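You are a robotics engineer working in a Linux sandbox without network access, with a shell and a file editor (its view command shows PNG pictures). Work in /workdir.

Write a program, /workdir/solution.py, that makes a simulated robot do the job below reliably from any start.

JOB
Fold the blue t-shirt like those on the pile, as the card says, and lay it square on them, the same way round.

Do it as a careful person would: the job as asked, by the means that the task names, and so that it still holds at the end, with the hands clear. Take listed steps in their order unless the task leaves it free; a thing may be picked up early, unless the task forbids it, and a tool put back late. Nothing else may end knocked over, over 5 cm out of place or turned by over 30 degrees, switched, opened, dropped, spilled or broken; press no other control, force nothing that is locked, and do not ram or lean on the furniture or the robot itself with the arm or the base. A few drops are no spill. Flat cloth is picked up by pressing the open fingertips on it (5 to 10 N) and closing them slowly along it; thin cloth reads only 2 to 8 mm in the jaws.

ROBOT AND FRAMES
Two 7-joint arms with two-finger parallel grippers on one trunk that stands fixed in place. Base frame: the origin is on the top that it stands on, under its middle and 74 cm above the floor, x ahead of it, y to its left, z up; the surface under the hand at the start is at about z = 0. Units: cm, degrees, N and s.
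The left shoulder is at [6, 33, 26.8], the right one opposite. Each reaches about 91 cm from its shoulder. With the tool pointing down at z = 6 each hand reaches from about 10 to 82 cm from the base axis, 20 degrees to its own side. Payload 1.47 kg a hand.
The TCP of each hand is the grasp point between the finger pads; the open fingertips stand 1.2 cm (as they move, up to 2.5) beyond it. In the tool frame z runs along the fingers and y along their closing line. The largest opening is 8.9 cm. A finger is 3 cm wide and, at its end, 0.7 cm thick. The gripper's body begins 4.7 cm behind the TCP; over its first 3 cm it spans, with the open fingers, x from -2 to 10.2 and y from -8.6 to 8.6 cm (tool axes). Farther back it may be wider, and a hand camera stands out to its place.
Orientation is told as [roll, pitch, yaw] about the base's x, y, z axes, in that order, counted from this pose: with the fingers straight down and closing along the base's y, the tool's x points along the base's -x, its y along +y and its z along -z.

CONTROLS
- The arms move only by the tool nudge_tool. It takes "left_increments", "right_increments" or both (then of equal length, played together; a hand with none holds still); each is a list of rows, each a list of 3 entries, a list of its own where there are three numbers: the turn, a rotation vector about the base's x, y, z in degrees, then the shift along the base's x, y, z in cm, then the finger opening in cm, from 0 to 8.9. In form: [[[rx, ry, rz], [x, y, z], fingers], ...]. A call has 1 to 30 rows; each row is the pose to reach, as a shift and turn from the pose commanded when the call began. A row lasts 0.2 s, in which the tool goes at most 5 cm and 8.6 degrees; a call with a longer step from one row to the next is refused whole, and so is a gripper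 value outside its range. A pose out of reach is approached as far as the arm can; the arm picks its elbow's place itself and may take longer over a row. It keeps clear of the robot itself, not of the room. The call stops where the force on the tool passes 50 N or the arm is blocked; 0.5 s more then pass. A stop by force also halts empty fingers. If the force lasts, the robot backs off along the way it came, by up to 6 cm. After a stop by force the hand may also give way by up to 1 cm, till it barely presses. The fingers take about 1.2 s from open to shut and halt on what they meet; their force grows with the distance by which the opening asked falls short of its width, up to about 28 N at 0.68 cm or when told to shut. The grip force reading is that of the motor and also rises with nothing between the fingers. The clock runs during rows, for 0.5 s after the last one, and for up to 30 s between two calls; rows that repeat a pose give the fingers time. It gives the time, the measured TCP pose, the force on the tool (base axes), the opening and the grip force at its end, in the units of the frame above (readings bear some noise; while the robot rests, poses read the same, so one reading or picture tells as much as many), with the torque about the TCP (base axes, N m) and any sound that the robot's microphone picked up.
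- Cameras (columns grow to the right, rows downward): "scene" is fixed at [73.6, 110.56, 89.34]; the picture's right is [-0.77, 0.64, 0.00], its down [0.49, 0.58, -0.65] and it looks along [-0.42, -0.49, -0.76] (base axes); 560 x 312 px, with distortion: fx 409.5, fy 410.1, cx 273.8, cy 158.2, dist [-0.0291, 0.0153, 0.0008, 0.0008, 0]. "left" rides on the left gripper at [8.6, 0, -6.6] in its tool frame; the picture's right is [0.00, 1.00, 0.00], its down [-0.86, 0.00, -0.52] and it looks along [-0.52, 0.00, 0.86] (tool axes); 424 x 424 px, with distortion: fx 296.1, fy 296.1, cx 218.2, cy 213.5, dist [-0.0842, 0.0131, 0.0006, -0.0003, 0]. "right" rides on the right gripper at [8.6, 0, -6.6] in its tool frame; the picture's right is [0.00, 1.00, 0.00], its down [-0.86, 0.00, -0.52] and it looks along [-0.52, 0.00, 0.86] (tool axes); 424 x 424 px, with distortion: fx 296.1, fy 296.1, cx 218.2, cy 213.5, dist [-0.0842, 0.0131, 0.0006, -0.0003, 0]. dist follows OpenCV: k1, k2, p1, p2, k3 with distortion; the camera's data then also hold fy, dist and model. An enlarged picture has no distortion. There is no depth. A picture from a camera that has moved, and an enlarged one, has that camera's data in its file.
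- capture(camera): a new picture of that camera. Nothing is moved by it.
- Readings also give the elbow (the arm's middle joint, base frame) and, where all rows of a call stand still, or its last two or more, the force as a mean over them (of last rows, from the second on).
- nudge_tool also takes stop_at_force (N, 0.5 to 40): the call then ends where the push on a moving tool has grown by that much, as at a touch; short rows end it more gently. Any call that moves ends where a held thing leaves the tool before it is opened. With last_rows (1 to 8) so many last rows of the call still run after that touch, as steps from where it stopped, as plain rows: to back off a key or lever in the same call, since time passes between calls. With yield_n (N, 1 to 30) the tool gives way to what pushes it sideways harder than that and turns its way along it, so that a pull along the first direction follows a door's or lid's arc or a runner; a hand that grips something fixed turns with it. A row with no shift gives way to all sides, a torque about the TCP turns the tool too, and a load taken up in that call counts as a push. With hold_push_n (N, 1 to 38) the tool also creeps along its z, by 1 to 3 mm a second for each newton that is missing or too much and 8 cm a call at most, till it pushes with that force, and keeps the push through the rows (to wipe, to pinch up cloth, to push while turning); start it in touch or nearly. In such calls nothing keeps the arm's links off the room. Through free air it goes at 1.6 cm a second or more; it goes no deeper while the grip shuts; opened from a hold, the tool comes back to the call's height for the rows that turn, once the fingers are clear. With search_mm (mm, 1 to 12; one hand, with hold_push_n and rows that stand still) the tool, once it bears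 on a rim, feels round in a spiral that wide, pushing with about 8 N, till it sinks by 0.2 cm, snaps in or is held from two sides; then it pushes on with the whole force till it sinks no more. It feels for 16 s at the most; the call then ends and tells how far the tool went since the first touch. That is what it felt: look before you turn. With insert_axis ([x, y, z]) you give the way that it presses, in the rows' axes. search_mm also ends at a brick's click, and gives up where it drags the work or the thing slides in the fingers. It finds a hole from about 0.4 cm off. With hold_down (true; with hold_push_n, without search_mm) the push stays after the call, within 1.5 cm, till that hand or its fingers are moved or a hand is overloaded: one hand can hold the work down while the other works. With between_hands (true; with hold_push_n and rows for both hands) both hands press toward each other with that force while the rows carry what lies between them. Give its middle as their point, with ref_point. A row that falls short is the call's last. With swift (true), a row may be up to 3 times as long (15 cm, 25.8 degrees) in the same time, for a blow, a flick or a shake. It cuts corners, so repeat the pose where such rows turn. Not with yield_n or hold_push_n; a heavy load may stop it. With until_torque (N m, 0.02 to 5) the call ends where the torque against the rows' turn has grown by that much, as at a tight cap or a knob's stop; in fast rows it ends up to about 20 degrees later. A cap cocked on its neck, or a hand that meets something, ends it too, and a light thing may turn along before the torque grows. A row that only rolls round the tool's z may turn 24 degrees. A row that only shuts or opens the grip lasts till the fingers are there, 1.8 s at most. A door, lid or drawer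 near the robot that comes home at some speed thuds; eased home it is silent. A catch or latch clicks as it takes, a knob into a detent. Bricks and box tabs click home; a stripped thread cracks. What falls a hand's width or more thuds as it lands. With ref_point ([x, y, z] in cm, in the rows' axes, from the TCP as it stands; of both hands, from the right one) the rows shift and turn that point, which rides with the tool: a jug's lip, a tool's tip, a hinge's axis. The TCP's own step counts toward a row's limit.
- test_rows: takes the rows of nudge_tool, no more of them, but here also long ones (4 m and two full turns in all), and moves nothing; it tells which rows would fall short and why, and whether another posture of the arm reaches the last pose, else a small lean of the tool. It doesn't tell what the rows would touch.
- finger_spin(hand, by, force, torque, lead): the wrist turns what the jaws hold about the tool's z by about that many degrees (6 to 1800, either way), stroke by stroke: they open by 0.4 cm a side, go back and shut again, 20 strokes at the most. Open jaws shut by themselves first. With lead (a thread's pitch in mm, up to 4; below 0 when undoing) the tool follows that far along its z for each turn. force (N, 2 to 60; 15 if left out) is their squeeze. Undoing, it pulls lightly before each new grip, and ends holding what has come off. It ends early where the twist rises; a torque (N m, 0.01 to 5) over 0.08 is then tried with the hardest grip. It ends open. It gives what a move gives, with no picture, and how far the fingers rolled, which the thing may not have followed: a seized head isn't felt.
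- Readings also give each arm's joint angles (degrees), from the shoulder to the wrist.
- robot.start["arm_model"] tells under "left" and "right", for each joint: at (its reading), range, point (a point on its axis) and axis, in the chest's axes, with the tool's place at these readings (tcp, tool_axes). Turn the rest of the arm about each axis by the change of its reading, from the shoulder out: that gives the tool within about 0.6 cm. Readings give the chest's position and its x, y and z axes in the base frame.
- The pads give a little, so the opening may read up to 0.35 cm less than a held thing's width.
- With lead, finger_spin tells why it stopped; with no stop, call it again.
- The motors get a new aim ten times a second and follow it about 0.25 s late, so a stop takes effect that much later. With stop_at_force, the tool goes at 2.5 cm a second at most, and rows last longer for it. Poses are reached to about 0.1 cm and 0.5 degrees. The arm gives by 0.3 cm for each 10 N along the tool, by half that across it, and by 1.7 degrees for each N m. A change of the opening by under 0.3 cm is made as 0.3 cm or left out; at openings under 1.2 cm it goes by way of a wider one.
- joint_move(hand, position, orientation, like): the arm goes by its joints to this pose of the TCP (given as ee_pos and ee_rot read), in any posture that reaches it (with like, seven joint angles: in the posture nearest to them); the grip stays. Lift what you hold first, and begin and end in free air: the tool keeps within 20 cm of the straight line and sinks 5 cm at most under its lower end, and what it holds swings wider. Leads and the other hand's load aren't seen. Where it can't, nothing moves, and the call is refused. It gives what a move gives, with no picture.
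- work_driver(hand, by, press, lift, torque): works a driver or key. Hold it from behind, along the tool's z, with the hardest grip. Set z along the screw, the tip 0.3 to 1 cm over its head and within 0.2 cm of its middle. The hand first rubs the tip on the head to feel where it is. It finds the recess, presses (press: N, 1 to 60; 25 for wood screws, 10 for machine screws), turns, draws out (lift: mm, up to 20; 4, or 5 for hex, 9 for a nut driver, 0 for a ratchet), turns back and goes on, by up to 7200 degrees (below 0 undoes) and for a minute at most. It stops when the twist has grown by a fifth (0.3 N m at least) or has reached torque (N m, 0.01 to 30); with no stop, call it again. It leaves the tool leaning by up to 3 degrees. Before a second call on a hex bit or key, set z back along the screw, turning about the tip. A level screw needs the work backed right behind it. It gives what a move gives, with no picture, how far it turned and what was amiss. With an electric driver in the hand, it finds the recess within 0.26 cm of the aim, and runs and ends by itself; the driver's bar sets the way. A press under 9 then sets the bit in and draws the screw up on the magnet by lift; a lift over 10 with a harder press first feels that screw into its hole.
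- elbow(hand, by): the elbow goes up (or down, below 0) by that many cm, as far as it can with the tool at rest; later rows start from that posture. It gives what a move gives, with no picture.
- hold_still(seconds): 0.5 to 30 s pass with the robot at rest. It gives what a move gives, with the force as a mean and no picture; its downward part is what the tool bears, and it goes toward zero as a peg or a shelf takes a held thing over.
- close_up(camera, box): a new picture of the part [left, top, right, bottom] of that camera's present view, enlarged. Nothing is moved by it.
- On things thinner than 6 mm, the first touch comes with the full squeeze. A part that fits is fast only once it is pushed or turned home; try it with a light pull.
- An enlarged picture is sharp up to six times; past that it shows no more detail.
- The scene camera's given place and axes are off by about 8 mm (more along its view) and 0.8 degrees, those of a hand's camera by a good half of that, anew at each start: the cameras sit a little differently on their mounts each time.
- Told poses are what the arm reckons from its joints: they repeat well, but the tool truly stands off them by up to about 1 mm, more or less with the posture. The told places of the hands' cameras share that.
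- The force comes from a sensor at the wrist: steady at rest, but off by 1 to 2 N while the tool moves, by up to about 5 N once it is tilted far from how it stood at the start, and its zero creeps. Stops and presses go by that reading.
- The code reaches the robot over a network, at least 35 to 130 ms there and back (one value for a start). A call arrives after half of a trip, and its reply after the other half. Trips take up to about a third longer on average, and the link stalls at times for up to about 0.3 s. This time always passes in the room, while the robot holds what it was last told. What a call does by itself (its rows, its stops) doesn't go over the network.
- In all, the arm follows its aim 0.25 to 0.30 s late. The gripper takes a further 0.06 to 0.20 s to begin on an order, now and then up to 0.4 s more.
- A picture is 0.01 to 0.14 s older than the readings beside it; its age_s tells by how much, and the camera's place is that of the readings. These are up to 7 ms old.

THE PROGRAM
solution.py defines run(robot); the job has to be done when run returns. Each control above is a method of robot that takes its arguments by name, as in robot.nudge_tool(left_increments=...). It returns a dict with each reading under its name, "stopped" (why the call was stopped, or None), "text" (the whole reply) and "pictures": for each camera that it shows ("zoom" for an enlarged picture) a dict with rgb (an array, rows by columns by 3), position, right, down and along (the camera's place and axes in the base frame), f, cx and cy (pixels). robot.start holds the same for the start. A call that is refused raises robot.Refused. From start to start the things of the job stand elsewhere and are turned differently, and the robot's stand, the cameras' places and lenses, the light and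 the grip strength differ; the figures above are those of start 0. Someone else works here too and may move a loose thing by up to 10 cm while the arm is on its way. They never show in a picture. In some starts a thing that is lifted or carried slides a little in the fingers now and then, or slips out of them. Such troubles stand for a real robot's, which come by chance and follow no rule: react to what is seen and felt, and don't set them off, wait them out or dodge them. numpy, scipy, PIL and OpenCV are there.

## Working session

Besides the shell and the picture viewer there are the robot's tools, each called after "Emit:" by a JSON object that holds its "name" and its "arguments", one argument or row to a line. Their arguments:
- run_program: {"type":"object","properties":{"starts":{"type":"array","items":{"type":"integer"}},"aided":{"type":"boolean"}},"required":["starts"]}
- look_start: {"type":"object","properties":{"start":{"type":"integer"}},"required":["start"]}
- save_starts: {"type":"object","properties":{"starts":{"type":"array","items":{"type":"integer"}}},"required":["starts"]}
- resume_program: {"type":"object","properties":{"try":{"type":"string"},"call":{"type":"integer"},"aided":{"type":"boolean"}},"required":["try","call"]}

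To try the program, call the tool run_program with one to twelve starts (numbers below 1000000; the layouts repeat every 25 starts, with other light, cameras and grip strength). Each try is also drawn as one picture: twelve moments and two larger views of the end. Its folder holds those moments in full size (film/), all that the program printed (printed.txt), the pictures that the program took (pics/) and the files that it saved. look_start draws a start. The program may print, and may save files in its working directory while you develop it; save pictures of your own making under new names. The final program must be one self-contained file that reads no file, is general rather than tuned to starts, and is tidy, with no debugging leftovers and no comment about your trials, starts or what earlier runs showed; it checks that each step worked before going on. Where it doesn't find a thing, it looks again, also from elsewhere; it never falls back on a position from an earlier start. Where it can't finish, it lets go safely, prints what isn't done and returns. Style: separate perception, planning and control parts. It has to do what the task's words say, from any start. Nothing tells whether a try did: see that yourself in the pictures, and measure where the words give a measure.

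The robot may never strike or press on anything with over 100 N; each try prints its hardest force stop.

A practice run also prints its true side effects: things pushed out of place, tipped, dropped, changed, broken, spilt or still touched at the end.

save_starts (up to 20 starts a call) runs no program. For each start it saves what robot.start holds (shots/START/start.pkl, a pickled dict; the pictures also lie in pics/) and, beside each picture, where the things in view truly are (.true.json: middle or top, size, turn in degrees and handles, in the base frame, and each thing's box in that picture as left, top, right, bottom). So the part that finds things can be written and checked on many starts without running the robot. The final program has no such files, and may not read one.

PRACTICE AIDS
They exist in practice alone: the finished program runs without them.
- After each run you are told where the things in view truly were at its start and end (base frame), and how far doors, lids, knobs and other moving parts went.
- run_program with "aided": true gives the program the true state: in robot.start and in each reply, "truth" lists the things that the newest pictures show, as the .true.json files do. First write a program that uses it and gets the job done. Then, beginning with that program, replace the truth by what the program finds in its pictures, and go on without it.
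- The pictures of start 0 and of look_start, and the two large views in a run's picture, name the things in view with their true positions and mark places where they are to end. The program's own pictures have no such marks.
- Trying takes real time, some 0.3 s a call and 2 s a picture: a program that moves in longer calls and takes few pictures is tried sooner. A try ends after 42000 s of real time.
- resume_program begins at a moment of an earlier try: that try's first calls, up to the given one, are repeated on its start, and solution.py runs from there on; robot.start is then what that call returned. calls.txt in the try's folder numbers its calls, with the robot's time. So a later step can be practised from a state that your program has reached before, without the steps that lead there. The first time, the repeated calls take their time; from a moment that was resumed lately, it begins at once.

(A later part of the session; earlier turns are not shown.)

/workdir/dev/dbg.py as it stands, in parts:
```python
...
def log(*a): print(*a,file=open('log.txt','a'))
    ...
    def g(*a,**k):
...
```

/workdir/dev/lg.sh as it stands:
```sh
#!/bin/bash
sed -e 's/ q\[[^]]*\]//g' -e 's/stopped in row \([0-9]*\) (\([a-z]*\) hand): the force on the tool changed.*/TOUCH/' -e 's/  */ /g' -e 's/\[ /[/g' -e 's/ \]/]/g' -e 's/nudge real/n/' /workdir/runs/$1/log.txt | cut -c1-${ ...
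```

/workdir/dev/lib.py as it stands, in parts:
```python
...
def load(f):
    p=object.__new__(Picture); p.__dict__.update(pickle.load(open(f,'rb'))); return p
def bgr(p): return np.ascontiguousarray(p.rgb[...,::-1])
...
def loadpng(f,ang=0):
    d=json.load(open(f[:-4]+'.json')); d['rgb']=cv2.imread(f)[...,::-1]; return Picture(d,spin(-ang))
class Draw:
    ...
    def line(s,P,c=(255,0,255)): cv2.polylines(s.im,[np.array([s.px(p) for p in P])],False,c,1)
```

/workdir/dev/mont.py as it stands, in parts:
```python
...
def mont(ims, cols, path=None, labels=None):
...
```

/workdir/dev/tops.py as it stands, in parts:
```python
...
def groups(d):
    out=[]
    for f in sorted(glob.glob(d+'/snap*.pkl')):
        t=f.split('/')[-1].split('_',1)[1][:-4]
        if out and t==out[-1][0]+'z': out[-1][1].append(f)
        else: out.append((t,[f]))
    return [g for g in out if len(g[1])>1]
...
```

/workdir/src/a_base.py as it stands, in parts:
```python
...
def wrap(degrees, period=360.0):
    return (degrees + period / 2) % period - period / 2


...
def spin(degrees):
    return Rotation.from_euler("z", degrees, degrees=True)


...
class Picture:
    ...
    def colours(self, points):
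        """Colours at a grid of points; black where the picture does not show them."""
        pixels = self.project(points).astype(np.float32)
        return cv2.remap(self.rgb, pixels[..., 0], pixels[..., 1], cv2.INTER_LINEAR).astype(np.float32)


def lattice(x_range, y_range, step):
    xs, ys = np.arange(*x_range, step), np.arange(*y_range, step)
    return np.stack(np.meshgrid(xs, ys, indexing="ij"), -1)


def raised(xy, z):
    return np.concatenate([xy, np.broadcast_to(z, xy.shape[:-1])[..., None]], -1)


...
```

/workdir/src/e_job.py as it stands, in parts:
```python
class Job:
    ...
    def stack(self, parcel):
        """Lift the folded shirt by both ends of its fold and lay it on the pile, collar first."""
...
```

```bash
cd /workdir && cat dev/tv.py; dev/lg.sh 013_start101 260 | sed -n 14,62p; grep -n "^#1[5-8] " runs/013_start113/log.txt
```

```text
# tv.py COLS SCALE PATTERN RUNS : top views with outlines and true corners
from lib import *
import types
cols,k,pat=int(sys.argv[1]),float(sys.argv[2]),sys.argv[3]; ims=[];names=[]
for d in [x for g in sys.argv[4:] for x in sorted(glob.glob('/workdir/runs/'+g))]:
    m=re.search(r'site .*> <\[ *(\S+) +(\S+?) *\]',open(d+'/log.txt').read()); y0=float(m.group(2)) if m else 6
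    for f in sorted(glob.glob(d+'/top_*.npz')):
        if not re.search(pat,os.path.basename(f)): continue
        z=np.load(f); v=types.SimpleNamespace(rgb=z['rgb'].astype(float),STEP=0.25); h,w=v.rgb.shape[:2]
        v.xy=lattice((0,h*.25),(0,w*.25),.25)+z['o']; yr=(y0-14,y0+76)
        if 'stack' in f or 'check' in f: yr=(v.xy[0,-1,1]-70,v.xy[0,-1,1])
        D=Draw(v,yr,k); D.outline(types.SimpleNamespace(mask=z['mask']))
        for p,t in zip(z['P'],['hA','hB','tB','tA','n']): D.dot(p,(255,255,255),t,2)
        ims.append(D.im); names.append(d.split('start')[-1]+' '+os.path.basename(f)[4:-4])
mont(ims,cols,'/workdir/v/a.png',names)
site 41.94633073294104 <[21. 62.5] 4.2 > <[16.9 6.] 1.4 >
>> take_by_side ()
#9 n 1 t=12.7 | l [20. 42.1 58.] F[-0.6 -0.1 -0.2] o8.88 | r [58.6 -15. 35.1] F[0.2 -0.2 0.1] o8.88 
#10 pic left TRUTH [24. 29.3 0.3] [26.1 24.3 0.2] [12.9 25.5 0.1] [17.8 43.3 0.1] [20.7 30.5 0.9] open 0.14 top 11.4 
#11 n 1 t=14.5 | l [20.5 29.5 42.] F[-0.1 0.1 -0.1] o8.88 | r [58.5 -15. 34.9] F[0.3 0. 0.1] o8.88 
#12 pic left TRUTH [24. 29.3 0.3] [26.1 24.3 0.2] [12.9 25.5 0.1] [17.8 43.3 0.1] [20.7 30.5 0.9] open 0.14 top 11.4 
 = loose_end <[15.7 44.2] 106.8 91>
>> take_end (<[15.7 44.2] 106.8 91>)
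#13 n 3 t=18.0 | l [22. 70.9 42.1] F[-0.1 -0.1 -0.1] o8.88 
>> pinch (r:Aim([16.2 42.5 0.] y17))
#14 n 36 t=22.8 | r [16.2 42.5 2.2] F[-0.1 -0.2 -0.4] o4.0 
#15 n 82 t=24.6 | r [16.2 42.5 0.4] F[0.2 -0.2 1.6] o4.0 TOUCH
#16 n 91 t=26.4 | r [16.3 42.5 0.4] F[0.1 -0.7 3.7] o0.31 
>> take_tail ()
#17 n 246 t=33.1 | r [22.1 36.6 77.4] F[0.2 -0.5 -2.] o0.31 
#18 n 111 t=36.6 | r [24.9 8.9 47.8] F[0.1 -0.2 -0.7] o0.31 
#19 n 105 t=39.6 | l [19.9 42.2 57.9] F[-0.5 0.2 0.1] o8.88 
#20 pic left TRUTH [27.5 22.3 2.6] [28.3 38.1 0.2] [20. 32.9 0.5] [24. 9.2 46.7] [18.1 7.4 9.5] open 0.16 top 48.8 
>> pinch (l:Aim([28.9 40.2 0.] y-10))
#21 n 166 t=43.9 | l [28.9 40.2 2.3] F[-0.6 -0. -0.1] o4.0 
#22 n 67 t=45.5 | l [29. 40.2 0.9] F[-0.4 -0. 2.4] o4.0 TOUCH
#23 n 75 t=47.3 | l [29. 40.2 0.9] F[-0.8 -0.9 4.] o0.36 
>> spread (l:56 r:56)
#24 n 239 t=53.5 | l [35.8 73.1 55.7] F[-0.4 -0.3 -0.9] o0.36 | r [36. 17. 56.] F[-0. 0.3 -0.8] o0.31 
#25 pic scene TRUTH [35.6 61.5 26.] [31.4 76.9 48.7] [38.4 58.4 4.] [35.1 16.9 55.] [36.1 26.7 18.4] open 0.15 top 57.4 
#26 n 75 t=56.0 | l [35.9 76.6 56.1] F[-0.6 -1.3 -0.9] o0.36 | r [35.9 13.3 56.] F[0.1 0.9 -0.8] o0.31 TOUCH
 = spread 63.3
>> drape ()
#27 n 136 t=60.1 | l [8. 74.6 9.9] F[-0.6 -0.1 -0.2] o0.36 | r [10. 13.2 7.9] F[0.1 -0.4 -0.1] o0.31 
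#28 n 67 t=62.4 | l [7.9 74.6 21.9] F[-0.6 0.1 -0.5] o2.49 
 = drape l:[7.9 74.6] r:[9.9 13.3]
#29 n 159 t=66.2 | l [20. 42. 58.] F[-0.5 0.5 -0.3] o8.88 
#30 pic left TRUTH [11.2 58.8 4.1] [8.3 82.3 1.4] [38.9 59.5 3.9] [8.9 13.6 7.1] [27.3 26.1 0.2] open 0.5 top 8.7 
 = next_grip (hem <[32.9 30.2] -32.2 117>)
>> pinch (l:Aim([31.4 31.2 0.] y0))
#31 n 132 t=69.7 | l [31.4 31.1 2.2] F[-0.5 0.2 -0.1] o4.03 
#32 n 71 t=71.5 | l [31.5 31.3 0.2] F[-0.1 -0. 1.7] o4.03 TOUCH
#33 n 268 t=77.3 | l [31.5 31.4 0.3] F[-1.1 0.5 4.] o0.36 
>> spread (l:58 r:70)
#34 n 248 t=83.5 | l [35.9 62.9 57.7] F[-0.4 -0.2 -0.5] o0.36 | r [35.9 27. 70.] F[0.3 0. -1.6] o0.31 
#35 pic scene TRUTH [38.2 32.8 15.2] [25.9 40.4 0.4] [30.9 67.4 29.6] [35.3 27. 68.7] [38.6 58.8 57.1] open 0.15 top 70.5 
#36 n 74 t=86.2 | l [36. 67.1 58.1] F[-0.5 -1.9 -0.3] o0.36 | r [35.9 22.8 69.9] F[0.3 1.7 -1.5] o0.31 TOUCH
 = spread 45.9
>> drape ()
#37 n 166 t=91.2 | l [7.9 65.2 9.9] F[0. 0. 0.2] o0.31 | r [10. 22.8 8.] F[0.6 0.1 -0.6] o0.31 
#38 n 54 t=92.7 | l [7.9 65. 21.8] F[0.3 0.1 -0.8] o2.52 
 = drape l:[7.9 65.1] r:[9.9 22.8]
#39 n 219 t=98.5 | l [20. 42.1 58.2] F[-0.4 0.1 -0.4] o8.88 
#40 pic left TRUTH [28.9 21.7 0.3] [26.7 41.2 0.2] [9.1 67. 4.] [9. 22.9 7.1] [10.4 59.6 7.1] open 0.45 top 11.3 PILE [21. 62.2] 4.0
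25:#15 nudge real 84 t=27.4 | r [ 0.4 36.   0.3] F[0.4 0.1 2.3] o3.92 q[46, 47, 31, 89, -29, 52, 104] stopped in row 7 (right hand): the force on the tool changed by as much as was asked; the commanded pose now l
26:#16 nudge real 100 t=29.6 | r [ 0.5 36.   0.4] F[ 0.7 -0.7  4.3] o0.32 q[46, 46, 31, 90, -29, 51, 103] 
28:#17 nudge real 80 t=31.4 | r [ 0.7 36.  20.6] F[ 0.4  0.3 -0.4] o0.32 q[46, 33, 35, 76, -19, 76, 97]  right hand out of reach, approached as far as the arm can: row 6 (row 6: the arm would meet the other arm; short by 3.4 cm and 3.0 degrees)
29:#18 nudge real 237 t=35.4 | r [ 2.3 15.5  3.1] F[0.1 0.4 5.6] o0.29 q[51, 65, 34, 65, -6, 110, 100] stopped in row 13 (right hand): the force on the tool passed its limit at 73 N (the readings are from after th
```

```bash
cd /workdir && cat dev/sn.py; ls runs/013_start101/pics | head -40; python dev/tv.py 4 1 'top_0[1-5]*' 013_start101
```

```text
import sys,glob,pickle; sys.path[:0]=['/workdir/dev','/workdir/src']
from a_base import *; from mont import mont
def load(f):
    p=object.__new__(Picture); p.__dict__.update(pickle.load(open(f,'rb'))); return p
def bgr(p): return np.ascontiguousarray(p.rgb[...,::-1])
if __name__=='__main__':
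    fs=[f for g in sys.argv[2:] for f in sorted(glob.glob(g))]
    mont([bgr(load(f)) if f.endswith('pkl') else cv2.imread(f) for f in fs],int(sys.argv[1]),'/workdir/v/a.png',[f.split('start')[-1].replace('snap','').replace('pics/','')[:-4] for f in fs])
000_left.json
000_left.png
000_right.json
000_right.png
000_scene.json
000_scene.png
004_left.json
004_left.png
006_left.json
006_left.png
008_left.json
008_left.png
009_scene.json
009_scene.png
011_left.json
011_left.png
013_left.json
013_left.png
025_left.json
025_left.png
032_scene.json
032_scene.png
039_left.json
039_left.png
047_scene.json
047_scene.png
054_left.json
054_left.png
066_left.json
066_left.png
072_scene.json
072_scene.png
078_left.json
078_left.png
085_scene.json
085_scene.png
091_left.json
091_left.png
102_left.json
102_left.png
```

View /workdir/v/a.png

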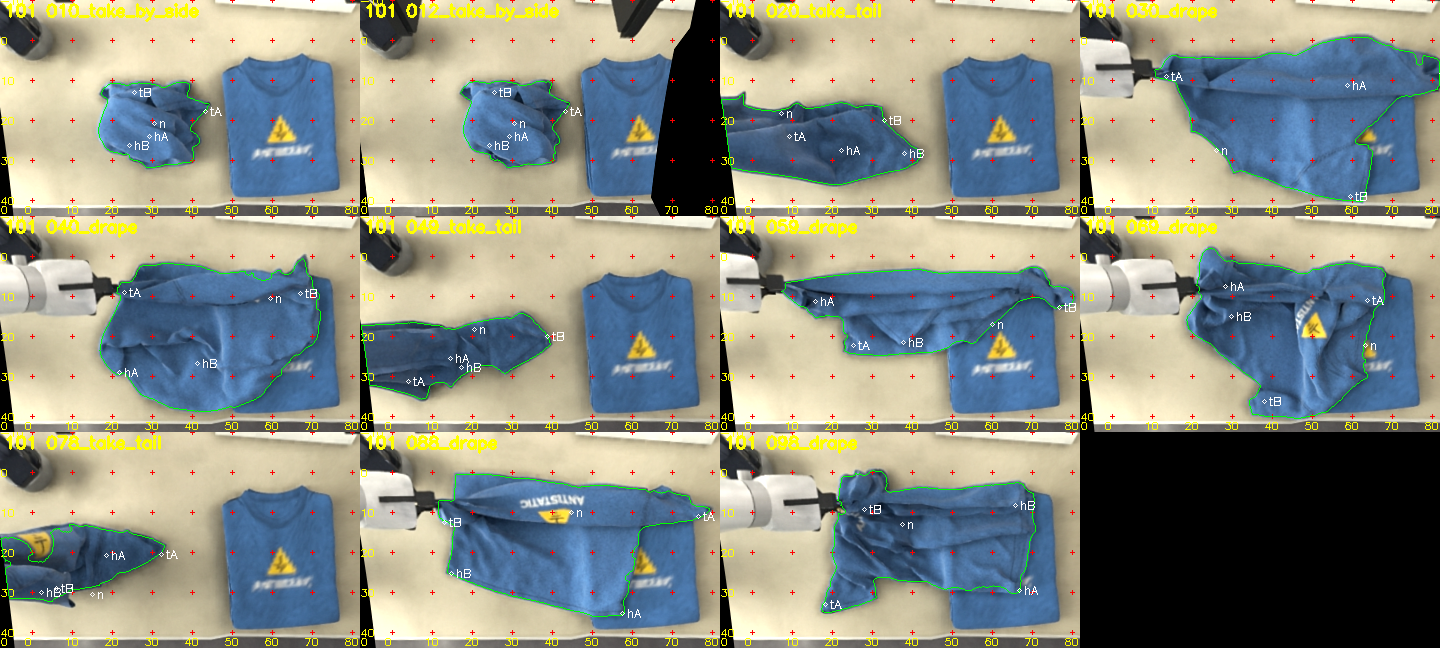

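```bash
cd /workdir && python dev/tv.py 4 1 'drape|lay_out' 013_start113 013_start119 013_start122 013_start123 && cp v/a.png v/b.png; cat dev/lib.py; cat dev/mont.py
```

```text
import glob,pickle,sys,json,re,os
for _f in sorted(glob.glob('/workdir/src/[a-e]_*.py')): exec(compile(open(_f).read(),_f,'exec'))
from mont import mont
np.set_printoptions(precision=1,suppress=True,linewidth=200)
def load(f):
    p=object.__new__(Picture); p.__dict__.update(pickle.load(open(f,'rb'))); return p
def bgr(p): return np.ascontiguousarray(p.rgb[...,::-1])
def shoulders(ang): return {'left':spin(-ang).apply([6,33,26.8]),'right':spin(-ang).apply([6,-33,26.8])}
def loadpng(f,ang=0):
    d=json.load(open(f[:-4]+'.json')); d['rgb']=cv2.imread(f)[...,::-1]; return Picture(d,spin(-ang))
class Draw:
    def __init__(s,view,yr,k=1.25,gain=1.4):
        j0,j1=[int((y-view.xy[0,0,1])/view.STEP) for y in yr]; j0=max(j0,0); s.j=(j0,j1); s.k=k; s.view=view
        s.o=view.xy[0,j0]; s.im=cv2.resize(np.clip(view.rgb[:,j0:j1,::-1]*gain,0,255).astype(np.uint8),None,fx=k,fy=k,interpolation=cv2.INTER_CUBIC)
        for x in range(-20,70,10):
            for y in range(-60,120,10): cv2.drawMarker(s.im,s.px([x,y]),(0,0,255),0,4); cv2.putText(s.im,str(y),(s.px([x,y])[0]-8,s.im.shape[0]-3),0,0.35,(0,255,255))
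            cv2.putText(s.im,str(x),(0,s.px([x,0])[1]+4),0,0.35,(0,255,255))
    def px(s,p): q=(np.asarray(p)[:2]-s.o)/s.view.STEP*s.k; return int(round(q[1])),int(round(q[0]))
    def outline(s,o,c=(0,255,0)):
        m=cv2.resize(o.mask[:,s.j[0]:s.j[1]].astype(np.uint8),s.im.shape[1::-1],interpolation=cv2.INTER_NEAREST)
        cv2.drawContours(s.im,cv2.findContours(m,0,1)[0],-1,c,1)
    def dot(s,p,c=(0,255,255),t=None,r=3):
        cv2.circle(s.im,s.px(p),r,c,1)
        if t is not None: cv2.putText(s.im,str(t),tuple(np.add(s.px(p),4).tolist()),0,0.4,c)
    def line(s,P,c=(255,0,255)): cv2.polylines(s.im,[np.array([s.px(p) for p in P])],False,c,1)
import cv2, numpy as np
def mont(ims, cols, path=None, labels=None):
    h=max(i.shape[0] for i in ims); w=max(i.shape[1] for i in ims)
    rows=(len(ims)+cols-1)//cols
    o=np.zeros((rows*h,cols*w,3),np.uint8)
    for k,i in enumerate(ims):
        if i.ndim==2: i=cv2.cvtColor(i,cv2.COLOR_GRAY2BGR)
        y,x=k//cols*h,k%cols*w
        o[y:y+i.shape[0],x:x+i.shape[1]]=i
        if labels: cv2.putText(o,str(labels[k]),(x+4,y+16),0,0.55,(0,255,255),2)
    if path: cv2.imwrite(path,o)
    return o
```

View /workdir/v/b.png

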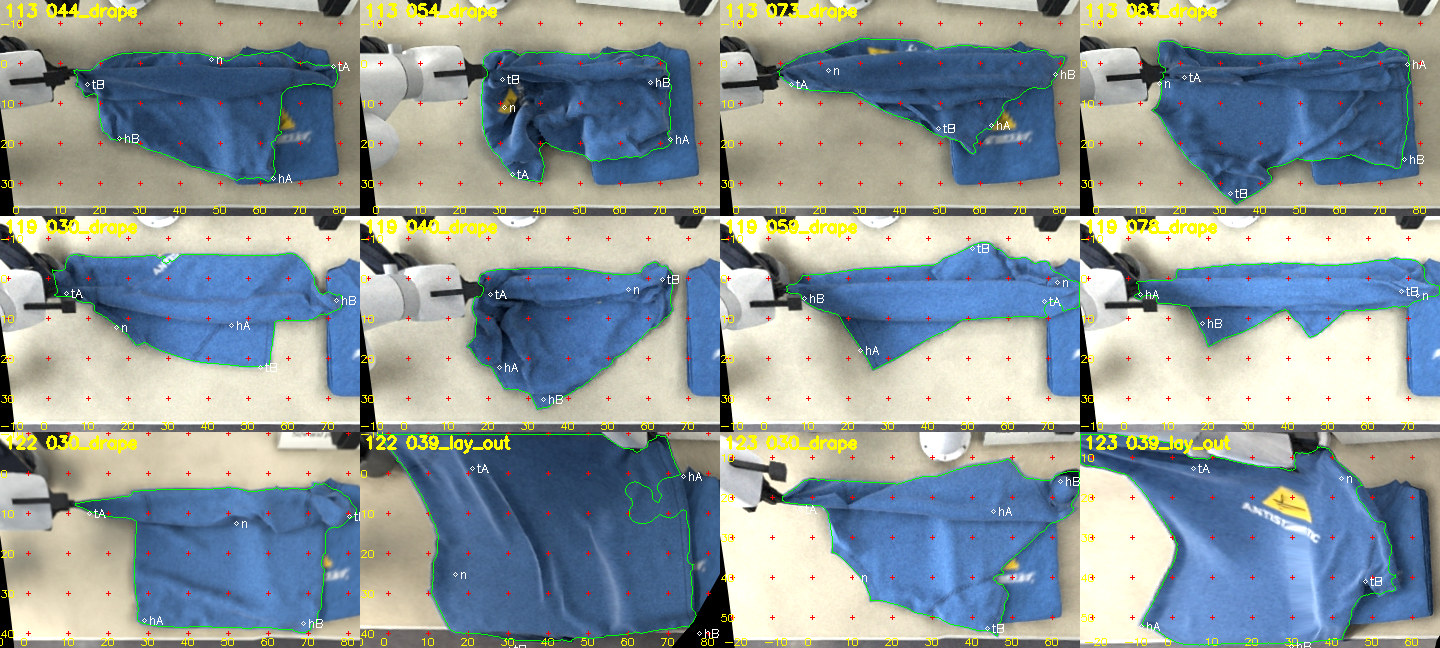

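```bash
cd /workdir && grep -E "next_grip|= spread|!!|limit" runs/013_start119/log.txt | cut -c1-200; cat > dev/hv.py <<'E'
# hv.py COLS RUNS : scene pictures of hanging holds, rectified to the vertical plane through the hands
from lib import *
cols=int(sys.argv[1]); ims=[];names=[]
for d in [x for g in sys.argv[2:] for x in sorted(glob.glob('/workdir/runs/'+g))]:
    L=open(d+'/log.txt').read(); ang=float(re.findall(r'find_edge <\[.*\] (\S+) ',L)[-1]); edge=float(re.search(r'site (\S+)',L).group(1))
    fs=sorted(glob.glob(d+'/pics/*_scene.png'))[1:]; lines=L.split('\n'); k=0; step=''
    for i,l in enumerate(lines):
        if l.startswith('>>') and 'pinch' not in l: step=l.split()[1]
        if 'pic scene' in l:
            if k>=len(fs): break
            f=fs[k]; k+=1
            if step!='spread': continue
            p=loadpng(f,ang); g=lattice((-80,5),(-5,95),0.3); P=np.stack([np.full(g.shape[:2],edge-6),g[...,1],-g[...,0]],-1)
            im=np.clip(p.colours(P)[...,::-1]*1.3,0,255).astype(np.uint8).copy()
            T=re.findall(r'\[ *(\S+) +(\S+) +([^\]\s]+) *\]',l)[:5]
            for t,n in zip(T,['hA','hB','tB','tA','n']):
                t=np.array(t,float); r=t-p.position; q=p.position+r*(edge-6-p.position[0])/r[0]
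                c=(int((q[1]+5)/.3),int((80-q[2])/.3)); cv2.circle(im,c,2,(255,255,255),1); cv2.putText(im,n,(c[0]+4,c[1]+4),0,0.4,(0,255,0))
            ims.append(im); names.append(d.split('start')[-1]+' '+l.split()[0])
    print(d,p.position,edge)
mont(ims,cols,'/workdir/v/a.png',names)
E
cd dev && python hv.py 5 013_start101 013_start113 013_start119 013_start122 013_start123
```

```text
  = spread 72.8
  = next_grip (hem <[16.4 21.8] -25.0 135>)
  = spread 43.6
  = next_grip (end <[32.6 32.2] -23.4 101>)
  = spread 67.8
  = next_grip (end <[22.6 26.2] -17.2 100>)
  = spread 71.6
  = next_grip (hem <[6.1 7.5] -18.9 147>)
#79 nudge real 60 t=210.1 | l [ 4.6  8.  11. ] F[-0.3  1.  -0.5] o4.11 q[-14, -96, 64, 150, 78, 119, -9] stopped in row 16 (left hand): the force on the tool passed its limit at 51 N (the readings are
!! pinch Trouble('stopped in row 16 (left hand): the force on the tool passed its limit at 51 N (the readings are from after the stop); the commanded pose is n
!! take_by_side Trouble('stopped in row 16 (left hand): the force on the tool passed its limit at 51 N (the readings are from after the stop); the commanded pose is n
<run_path>.Trouble: stopped in row 16 (left hand): the force on the tool passed its limit at 51 N (the readings are from after the stop); the commanded pose is now the measured one
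/workdir/runs/013_start101 [ 56.3 106.5  65.5] 41.94633073294104
/workdir/runs/013_start113 [ 57.1 138.5  87. ] 36.29473856312981
/workdir/runs/013_start119 [ 53.6 130.9  69.2] 36.377485507464556
/workdir/runs/013_start122 [ 43.3 110.3  87. ] 41.76337323955341
/workdir/runs/013_start123 [ 42.5 108.6  74.7] 55.77492632597674
```

View /workdir/v/a.png

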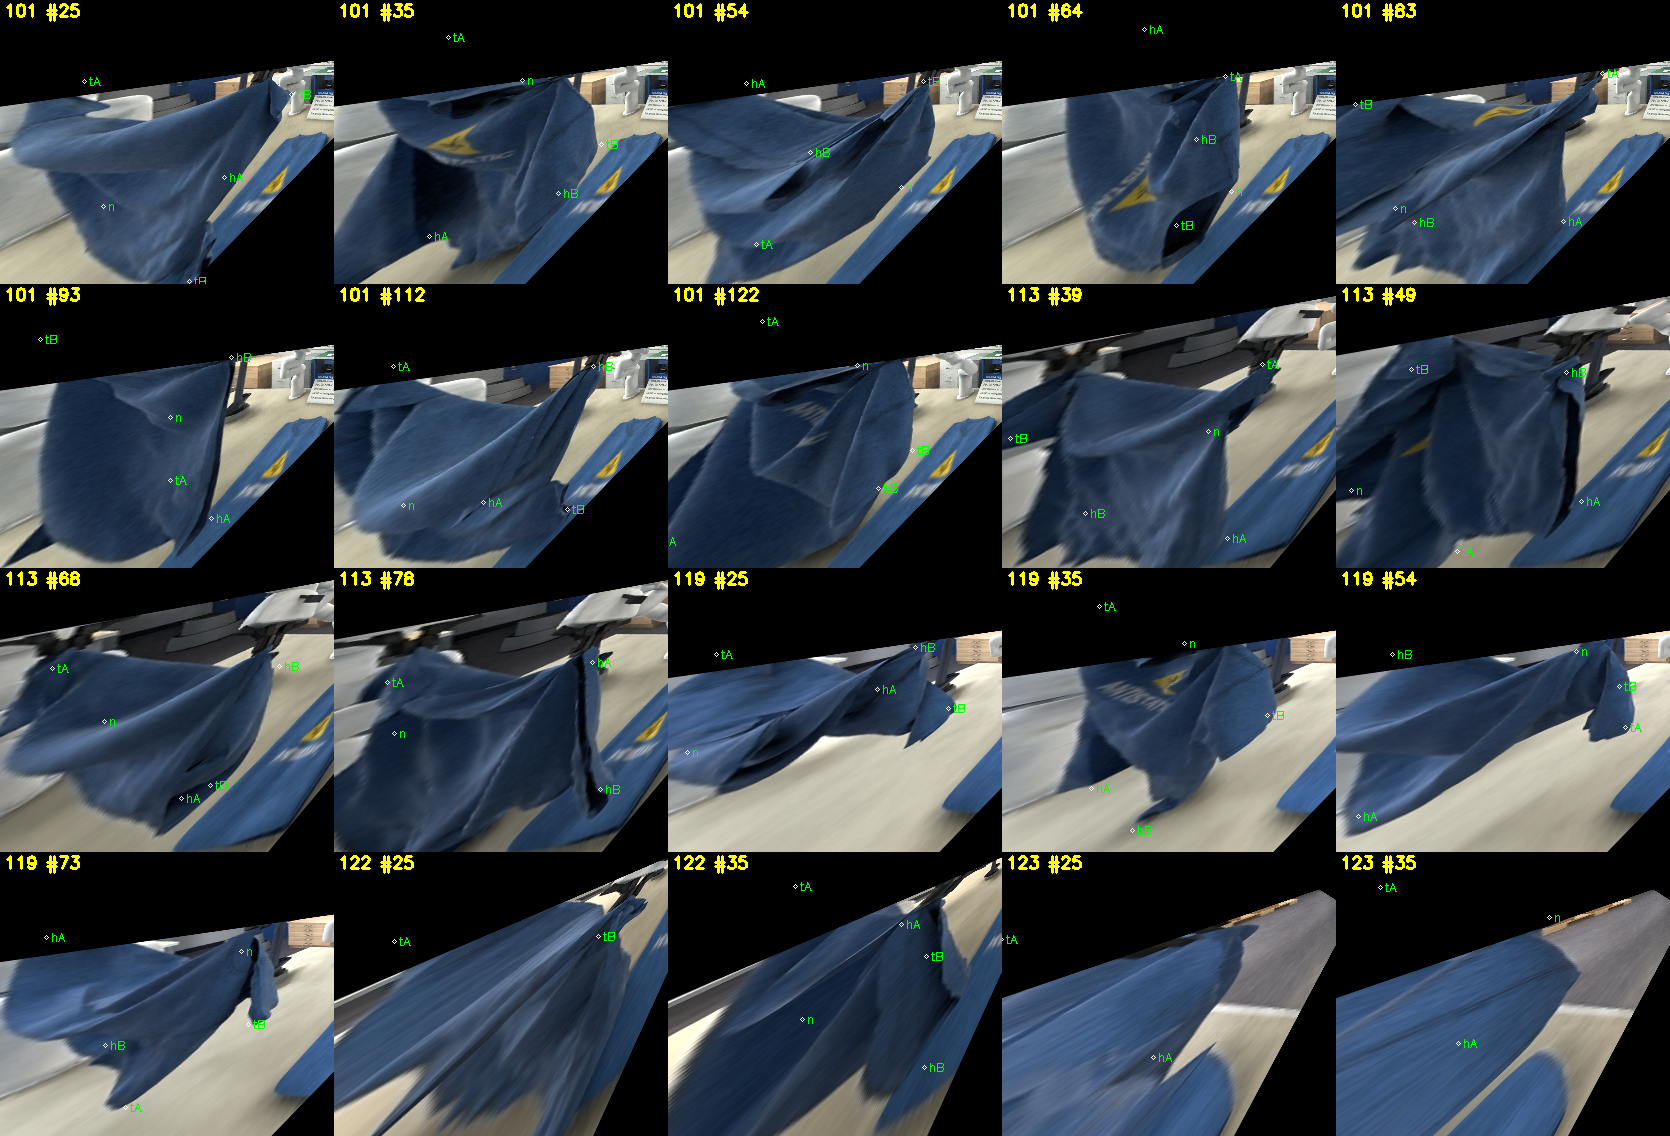

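```bash
cd /workdir && ls runs/010_start19 runs/011_start19 runs/012_start19 runs/009_start0| tr '\n' ' '; cat dev/e6.py; cat dev/e7.py | tail -32; tail -3 runs/012_start19/calls.txt
```

```text
runs/009_start0: calls.txt film film.png log.txt pics printed.txt snap00_hold.pkl snap01_hold.pkl snap02_flap1.pkl snap03_flap1z.pkl snap04_flap1z.pkl snap05_pre.pkl snap06_prez.pkl snap07_prez.pkl snap08_flap2.pkl snap09_flap2z.pkl snap10_flap2z.pkl snap11_up.pkl snap12_pack.pkl snap13_packz.pkl snap14_packz.pkl snap15_drag1.pkl snap16_drag1z.pkl snap17_drag1z.pkl snap18_drag2.pkl snap19_drag2z.pkl snap20_drag2z.pkl solution.py  runs/010_start19: calls.txt film film.png log.txt pics printed.txt snap00_hold.pkl snap01_hold.pkl snap02_flap1.pkl snap03_flap1z.pkl snap04_flap1z.pkl snap05_pre.pkl snap06_prez.pkl snap07_prez.pkl snap08_flap2.pkl snap09_flap2z.pkl snap10_flap2z.pkl snap11_up.pkl snap12_pack.pkl snap13_packz.pkl snap14_packz.pkl snap15_drag1.pkl snap16_drag1z.pkl snap17_drag1z.pkl snap18_drag2.pkl snap19_drag2z.pkl snap20_drag2z.pkl solution.py  runs/011_start19: calls.txt film film.png log.txt pics printed.txt snap00_pack.pkl snap01_packz.pkl snap02_end.pkl snap03_endz.pkl solution.py  runs/012_start19: calls.txt film film.png log.txt pics printed.txt snap00_pack.pkl snap01_packz.pkl snap02_towed.pkl snap03_towedz.pkl snap04_landz.pkl snap05_landz.pkl snap06_laid.pkl snap07_laidz.pkl snap08_end.pkl snap09_endz.pkl solution.py def pinch2(j,spots,force=5):
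    a=j.arms
    a.move({h:Aim(at(p,14),y,o,l) for h,(p,y,o,l) in spots.items()},{h:Aim(at(v[0],j.floor(v[0])+2.2)) for h,v in spots.items()})
    for h,v in spots.items():
        a.move({h:Aim(at(v[0],-0.3)),'speed':2.5},stop_at_force=force)
    a.move({h:Aim(a.aims[h].tip-0.12*UP) for h in spots},{h:Aim(opening=0) for h in spots})

def look(j,tag,x,y,park=True):
    a=j.arms
    st={'left':Aim([x,y,52],0,8.9,[-22,0])}
    if park: st['right']=j.park()
    a.move(st); p=a.picture('left'); snap(tag,p)
    u=np.clip(p.project([x,y,2]),130,294); z=a.close_up('left',[*(u-130),*(u+130)]); snap(tag+'z',z); truth(a,tag)
    xy=lattice((-20,45),(0,110),0.3)
    pr=find_prints(p.colours(raised(xy,3.5)),xy,0.3); log('prints',[(q.origin,q.angle) for q in pr])
    return min(pr,key=lambda q:q.origin[1])
def run(robot):
    j=Job(robot); a=j.arms; log(time.ctime())
    a.set_frame(-45.27); j.Xe=35.53; j.pile=Placement([11.5,87.5],3.0); j.Y0=6
    a.aims={'left':Aim(a.tip('left'),0,8.9,[-18,0]),'right':j.park()}
    sg={'left':-1,'right':1}; c={'left':np.array([4.6,14.0]),'right':np.array([29.0,15.3])}
    pinch2(j,{h:(c[h],0,3.5,0) for h in HANDS})
    def both(d,z,l=0,sp=18): return {**{h:Aim(at(c[h]+d,z),lean=[0,l]) for h in HANDS},'speed':sp}
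    a.move(both([0,0],4),both([3,-12],5,20,12)); a.picture('scene'); truth(a,'slid')
    a.move(both([2.3,-5],11,25),both([0,18],12,25)); a.picture('scene')
    a.move(both([-2,36],10,25),both([-3,47.5],2.5,10)); a.picture('scene')
    a.move({h:Aim(opening=4) for h in HANDS},both([-3,50],6),both([-3,50],14))
    q=look(j,'pack',15,48)
    p=q.outer([0,12.8]); pinch2(j,{'left':(p,q.angle+90-90,4,0)})
    for z in (9,15):
        a.move({'left':Aim(at(p,z))}); a.picture('scene')
    goal=j.pile.outer([2.1,12.8]); L=22
    a0=q.angle+90; axle=p-L*heading(a0); axle+=heading(a0)*(goal[0]+2-axle[0])/heading(a0)[0]
    a.move(*[{'left':Aim(at(axle+L*heading(t),15),t-90),'speed':14} for t in np.linspace(a0,93,7)]); a.picture('scene')
    a.move({'left':Aim(at(goal-[0,18],15)),'speed':12}); a.picture('scene')
    a.move({'left':Aim(at(goal,5)),'speed':10}); a.picture('scene')
    j.release(['left'])
    look(j,'end',12,78,False); a.picture('scene')
    a.move(both(e-42*d,17,65,6)); a.picture('scene')
    a.move(both(e-24*d,17.5,35,8)); a.picture('scene')
    a.move(both(e-8.5*d,18.5,25,9)); a.picture('scene'); truth(a,'over')
    a.move(both(e-2.5*d,10,25,9,12),both(e,2,25,9,12)); a.picture('scene')
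    a.move({h:Aim(opening=2) for h in HANDS},both(e+5*d,1.7,25,9,8),both(e+5*d,14,0,9))
    q,p=look(j,'pack',17,42)
    f=q.outer([11,0]); g=np.array([20,10])
    a.move({'right':Aim(at(f,14),90,8.9,0)},{'right':Aim(at(f,2))}); a.move({'right':Aim(at(f,-1.5)),'speed':2.5},stop_at_force=2.5)
    z=a.tip('right')[2]
    a.move({'right':Aim(at(g,z),100),'speed':10},{'right':Aim(at(g,14))})
    q,p=look(j,'towed',19,22)
    sp={}
    for h,s in (('left',1),('right',-1)):
        t,o,sh=side_of(p,q,90*s,(6,13) if s>0 else (-13,-6),(8,20),2.0); o+=-np.tan(np.radians(t))*10.5*s; log('side',h,t,o,sh)
        if sh<0.3: o=13.8
        sp[h]=(q.outer([-10.3,s*(o-1.7)]),q.angle+(0 if s>0 else 180),5.6,-25*s*q.axes[0])
    a.move({'left':Aim(at(sp['left'][0],20),*sp['left'][1:])})
    pinch2(j,sp); a.picture('scene')
    m=(sp['left'][0]+sp['right'][0])/2; w=np.linalg.norm(sp['left'][0]-m); a0=q.angle
    def hold(p,z,ang,pitch=0,sp=18): return {**{h:Aim(at(p+s*w*heading(ang+90),z),ang+(0 if s>0 else 180),lean=(pitch-25*s)*heading(ang)) for h,s in (('left',1),('right',-1))},'speed':sp}
    goal=j.pile.outer([-8.5,0])-[0,10.5]; pa=j.pile.angle; d=heading(pa)
    a.move(hold(m,8,a0),hold(m+14*q.axes[0],34,a0),hold(np.array([27,30]),37,-40),hold(np.array([28,50]),37,pa)); a.picture('scene'); truth(a,'hang')
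    a.move(hold(goal+25*d-[0,2],35,pa,0,12),hold(goal+25*d-[0,2],31,pa,0,6)); a.picture('scene'); truth(a,'touch')
    a.move(hold(goal+11*d,23,pa,10,12),hold(goal+3*d,13,pa,20,12)); a.picture('scene'); snap('landz',a.picture('left'))
    a.move(hold(goal,5.6,pa,10,8)); a.picture('scene'); snap('landz',a.picture('left'))
    a.move({h:Aim(opening=3) for h in HANDS}); w+=5
    a.move({'left':hold(goal,6,pa,10,8)['left'],'right':hold(goal,4,pa,10,8)['right'],'speed':8},hold(goal,18,pa))
    q,p=look(j,'laid',12,76); a.picture('scene')
    s=q.outer([-1,12.8]); g=j.pile.outer([1.1,12.8])
    pinch2(j,{'left':(s,q.angle,4,0)})
    a.move({'left':Aim(at(s,6))},{'left':Aim(at(g,6),pa),'speed':6}); j.release(['left'])
    look(j,'end',12,80,False); a.picture('scene')
118 242.3 s nudge_tool
119 242.4 s capture
120 242.4 s close_up
```

```bash
cd /workdir && ls runs/012_start19/pics | grep png | tr '\n' ' '; python - <<'E'
import sys; sys.path[:0]=['dev']
from lib import *
fs=sorted(glob.glob('runs/012_start19/pics/*_scene.png'))[-9:]
ims=[cv2.resize(cv2.imread(f)[20:290,60:480],None,fx=1,fy=1) for f in fs]
ims+=[cv2.resize(bgr(load(f)),(420,420))[75:345] for f in ['runs/012_start19/snap03_towedz.pkl','runs/012_start19/snap07_laidz.pkl','runs/012_start19/snap09_endz.pkl']]
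fs2=sorted(glob.glob('runs/011_start19/pics/*_scene.png'))[-6:-2]
ims+=[cv2.imread(f)[20:290,60:480] for f in fs2]
mont(ims,4,'v/a.png',[f[-13:-4] for f in fs]+['towed','laid','end']+['011 '+f[-13:-4] for f in fs2])
E
```

```text
088_zoom.png 096_scene.png 098_scene.png 100_scene.png 102_scene.png 104_scene.png 107_left.png 108_zoom.png 115_left.png 116_zoom.png 123_scene.png 125_scene.png 127_scene.png 129_scene.png 130_left.png 132_scene.png 133_left.png 138_left.png 139_zoom.png 140_scene.png 148_left.png 149_zoom.png 
```

View /workdir/v/a.png

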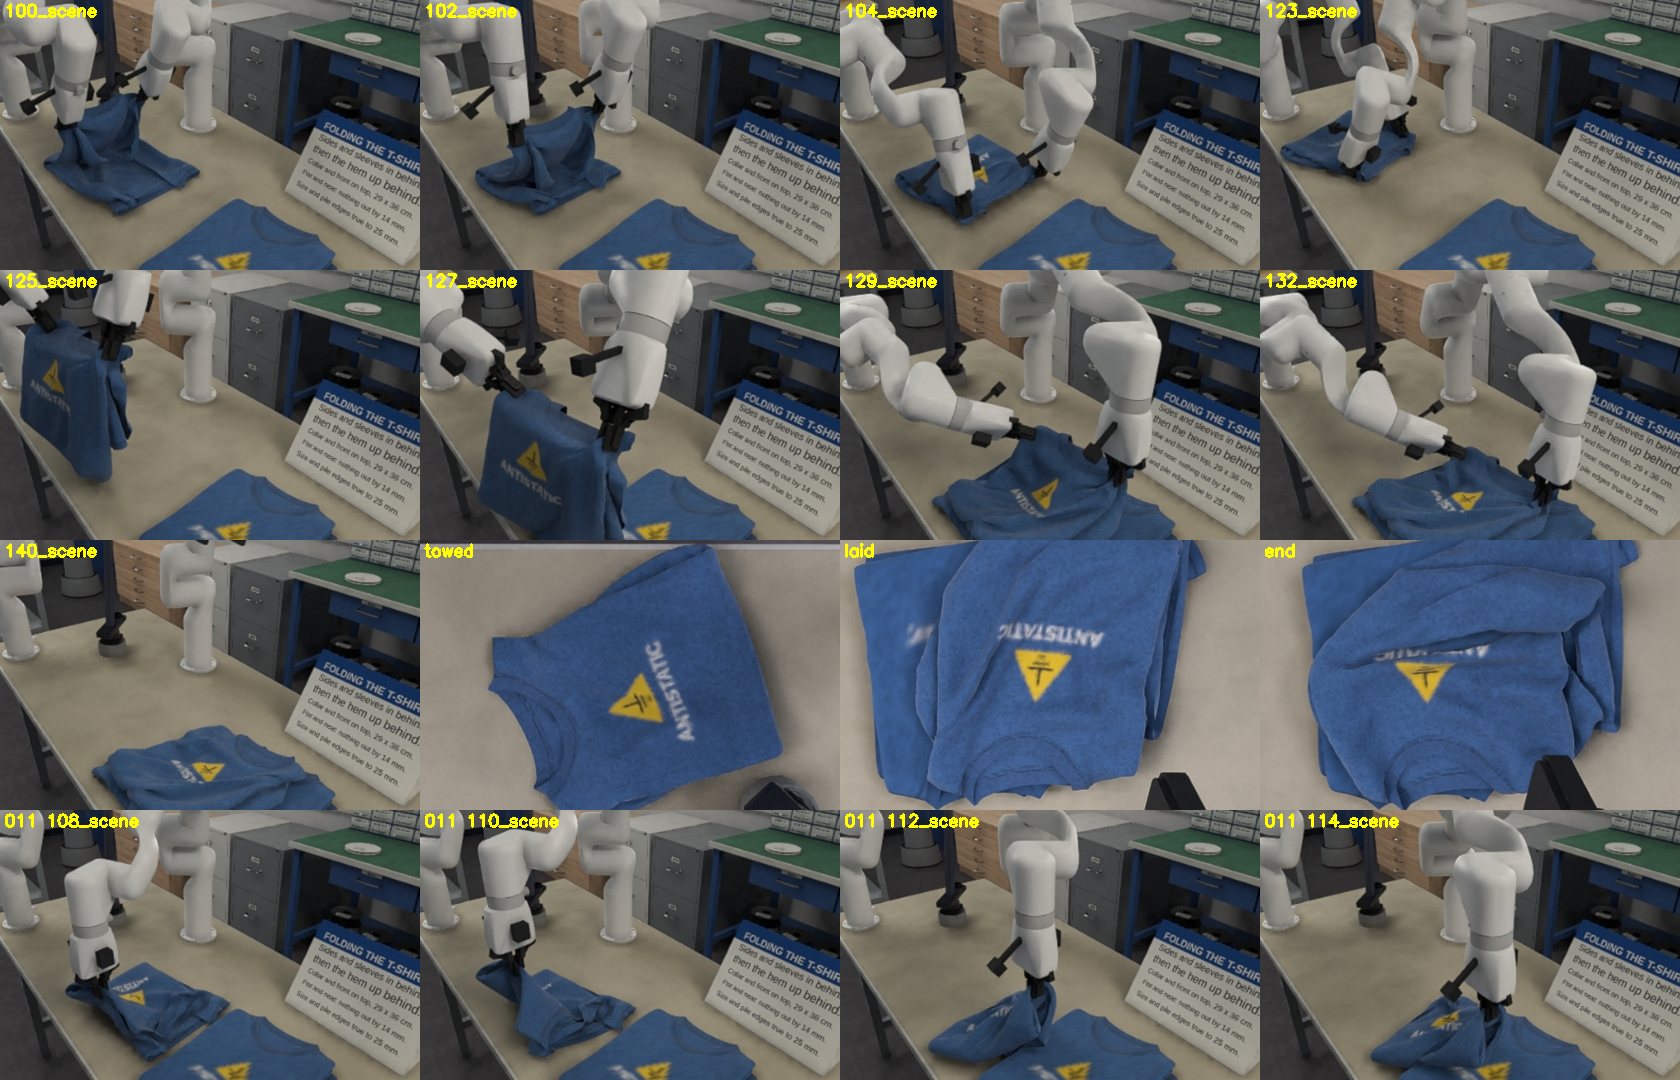

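```bash
cd /workdir && python - <<'E'
import sys; sys.path[:0]=['dev']
from lib import *
ims=[cv2.resize(cv2.imread(glob.glob(f'shots/{i}/pics/*scene.png')[0]),(336,187),interpolation=cv2.INTER_AREA) for i in range(25)]
mont(ims,5,'v/a.png',list(range(25)))
print(open(glob.glob('shots/10/pics/*scene.true.json')[0]).read()[:1800])
E
```

```text
{"time_s": 0.0, "things": [{"name": "blue t-shirt", "centre": [23.8, 4.9, 4.3], "corners": [[9.4, 0.5, 0.6], [24.1, -6.5, 6.9], [37.9, 7.3, 2.5], [22.4, 18.3, 1.2]], "top_z": 11.4, "own_corners": [[26.2, 2.0, 0.3], [24.8, -3.2, 0.2], [15.1, 5.9, 0.1], [29.9, 16.9, 0.1]], "lies_open": 0.13, "neck": [24.3, 5.0, 0.9], "box": [194, 110, 282, 194]}, {"name": "folded blue t-shirt", "centre": [51.8, 23.5, 2.9], "size": [28.6, 37.2, 2.0], "yaw": 46.0, "tilt": 0, "foot_top_z": [2.0, 3.9], "box": [176, 189, 357, 320]}, {"name": "folded blue t-shirt", "centre": [51.0, 25.2, 0.9], "size": [28.6, 37.2, 2.0], "yaw": 43.0, "tilt": 0, "foot_top_z": [-0.4, 2.2], "box": [281, 209, 358, 320]}, {"name": "folding card", "centre": [33.1, 51.6, 10.7], "size": [34.0, 15.3, 21.3], "yaw": 50.0, "tilt": 0, "foot_top_z": [0.0, 21.3], "box": [333, 118, 504, 298]}]}
```

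View /workdir/v/a.png

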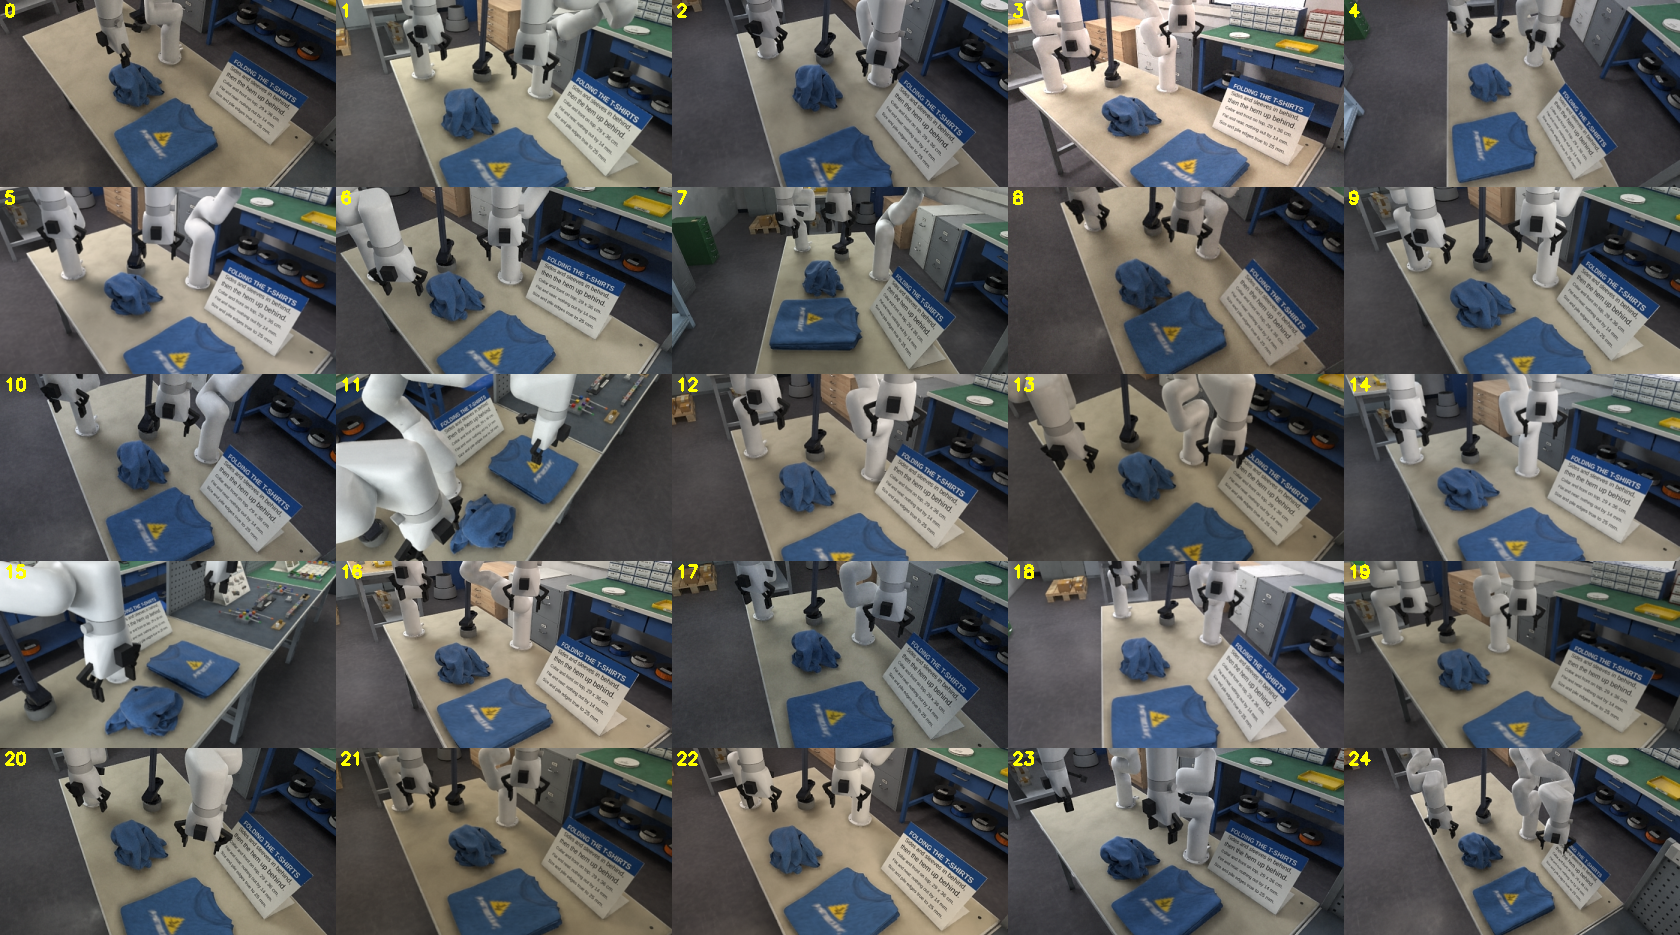

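```bash
cd /workdir && python - <<'E'
import sys; sys.path[:0]=['dev']
from lib import *
ims=[];names=[]
for i in range(25):
    ang=0 if i in(0,11,15,23) else -45
    f=glob.glob(f'shots/{i}/pics/*scene.png')[0]; p=loadpng(f,ang); T=json.load(open(f[:-4]+'.true.json'))['things']
    g=lambda n:[ (spin(-ang).apply(t['centre'])[:2],wrap(t.get('yaw',0)-90-ang,180)) for t in T if t['name']==n]
    piles=g('folded blue t-shirt'); card=g('folding card')[0]; heap=g('blue t-shirt')[0][0]
    print(i,'pile',piles[0][0],piles[0][1],'lower-upper',(piles[1][0]-piles[0][0],piles[1][1]) if len(piles)>1 else '', 'card',card[0],card[1],'card-pile',card[0]-piles[0][0],'heap',heap)
    xy=lattice((-50,35),(-10,70),0.4)+piles[0][0]
    im=np.clip(p.colours(raised(xy,0.0))[...,::-1]*1.4,0,255).astype(np.uint8).copy()
    for y in range(0,70,10): cv2.line(im,(int((y+10)/.4),200),(int((y+10)/.4),212),(0,0,255))
    ims.append(im); names.append(i)
for d in sorted(glob.glob('runs/013*')):
    L=open(d+'/log.txt').read(); ang=float(re.findall(r'find_edge <\[.*\] (\S+) ',L)[-1]); m=re.search(r'site (\S+) <\[ *(\S+) +([^\] ]+)',L); o=np.array(m.groups()[1:],float)
    p=loadpng(sorted(glob.glob(d+'/pics/*left.png'))[1],ang); xy=lattice((-50,35),(-10,70),0.4)+o
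    im=np.clip(p.colours(raised(xy,0.0))[...,::-1]*1.4,0,255).astype(np.uint8).copy()
    for y in range(0,70,10): cv2.line(im,(int((y+10)/.4),200),(int((y+10)/.4),212),(0,0,255))
    ims.append(im); names.append(d[-3:])
mont(ims,8,'v/a.png',names)
E
```

```text
Traceback (most recent call last):
  File "<stdin>", line 8, in <module>
IndexError: list index out of range
```

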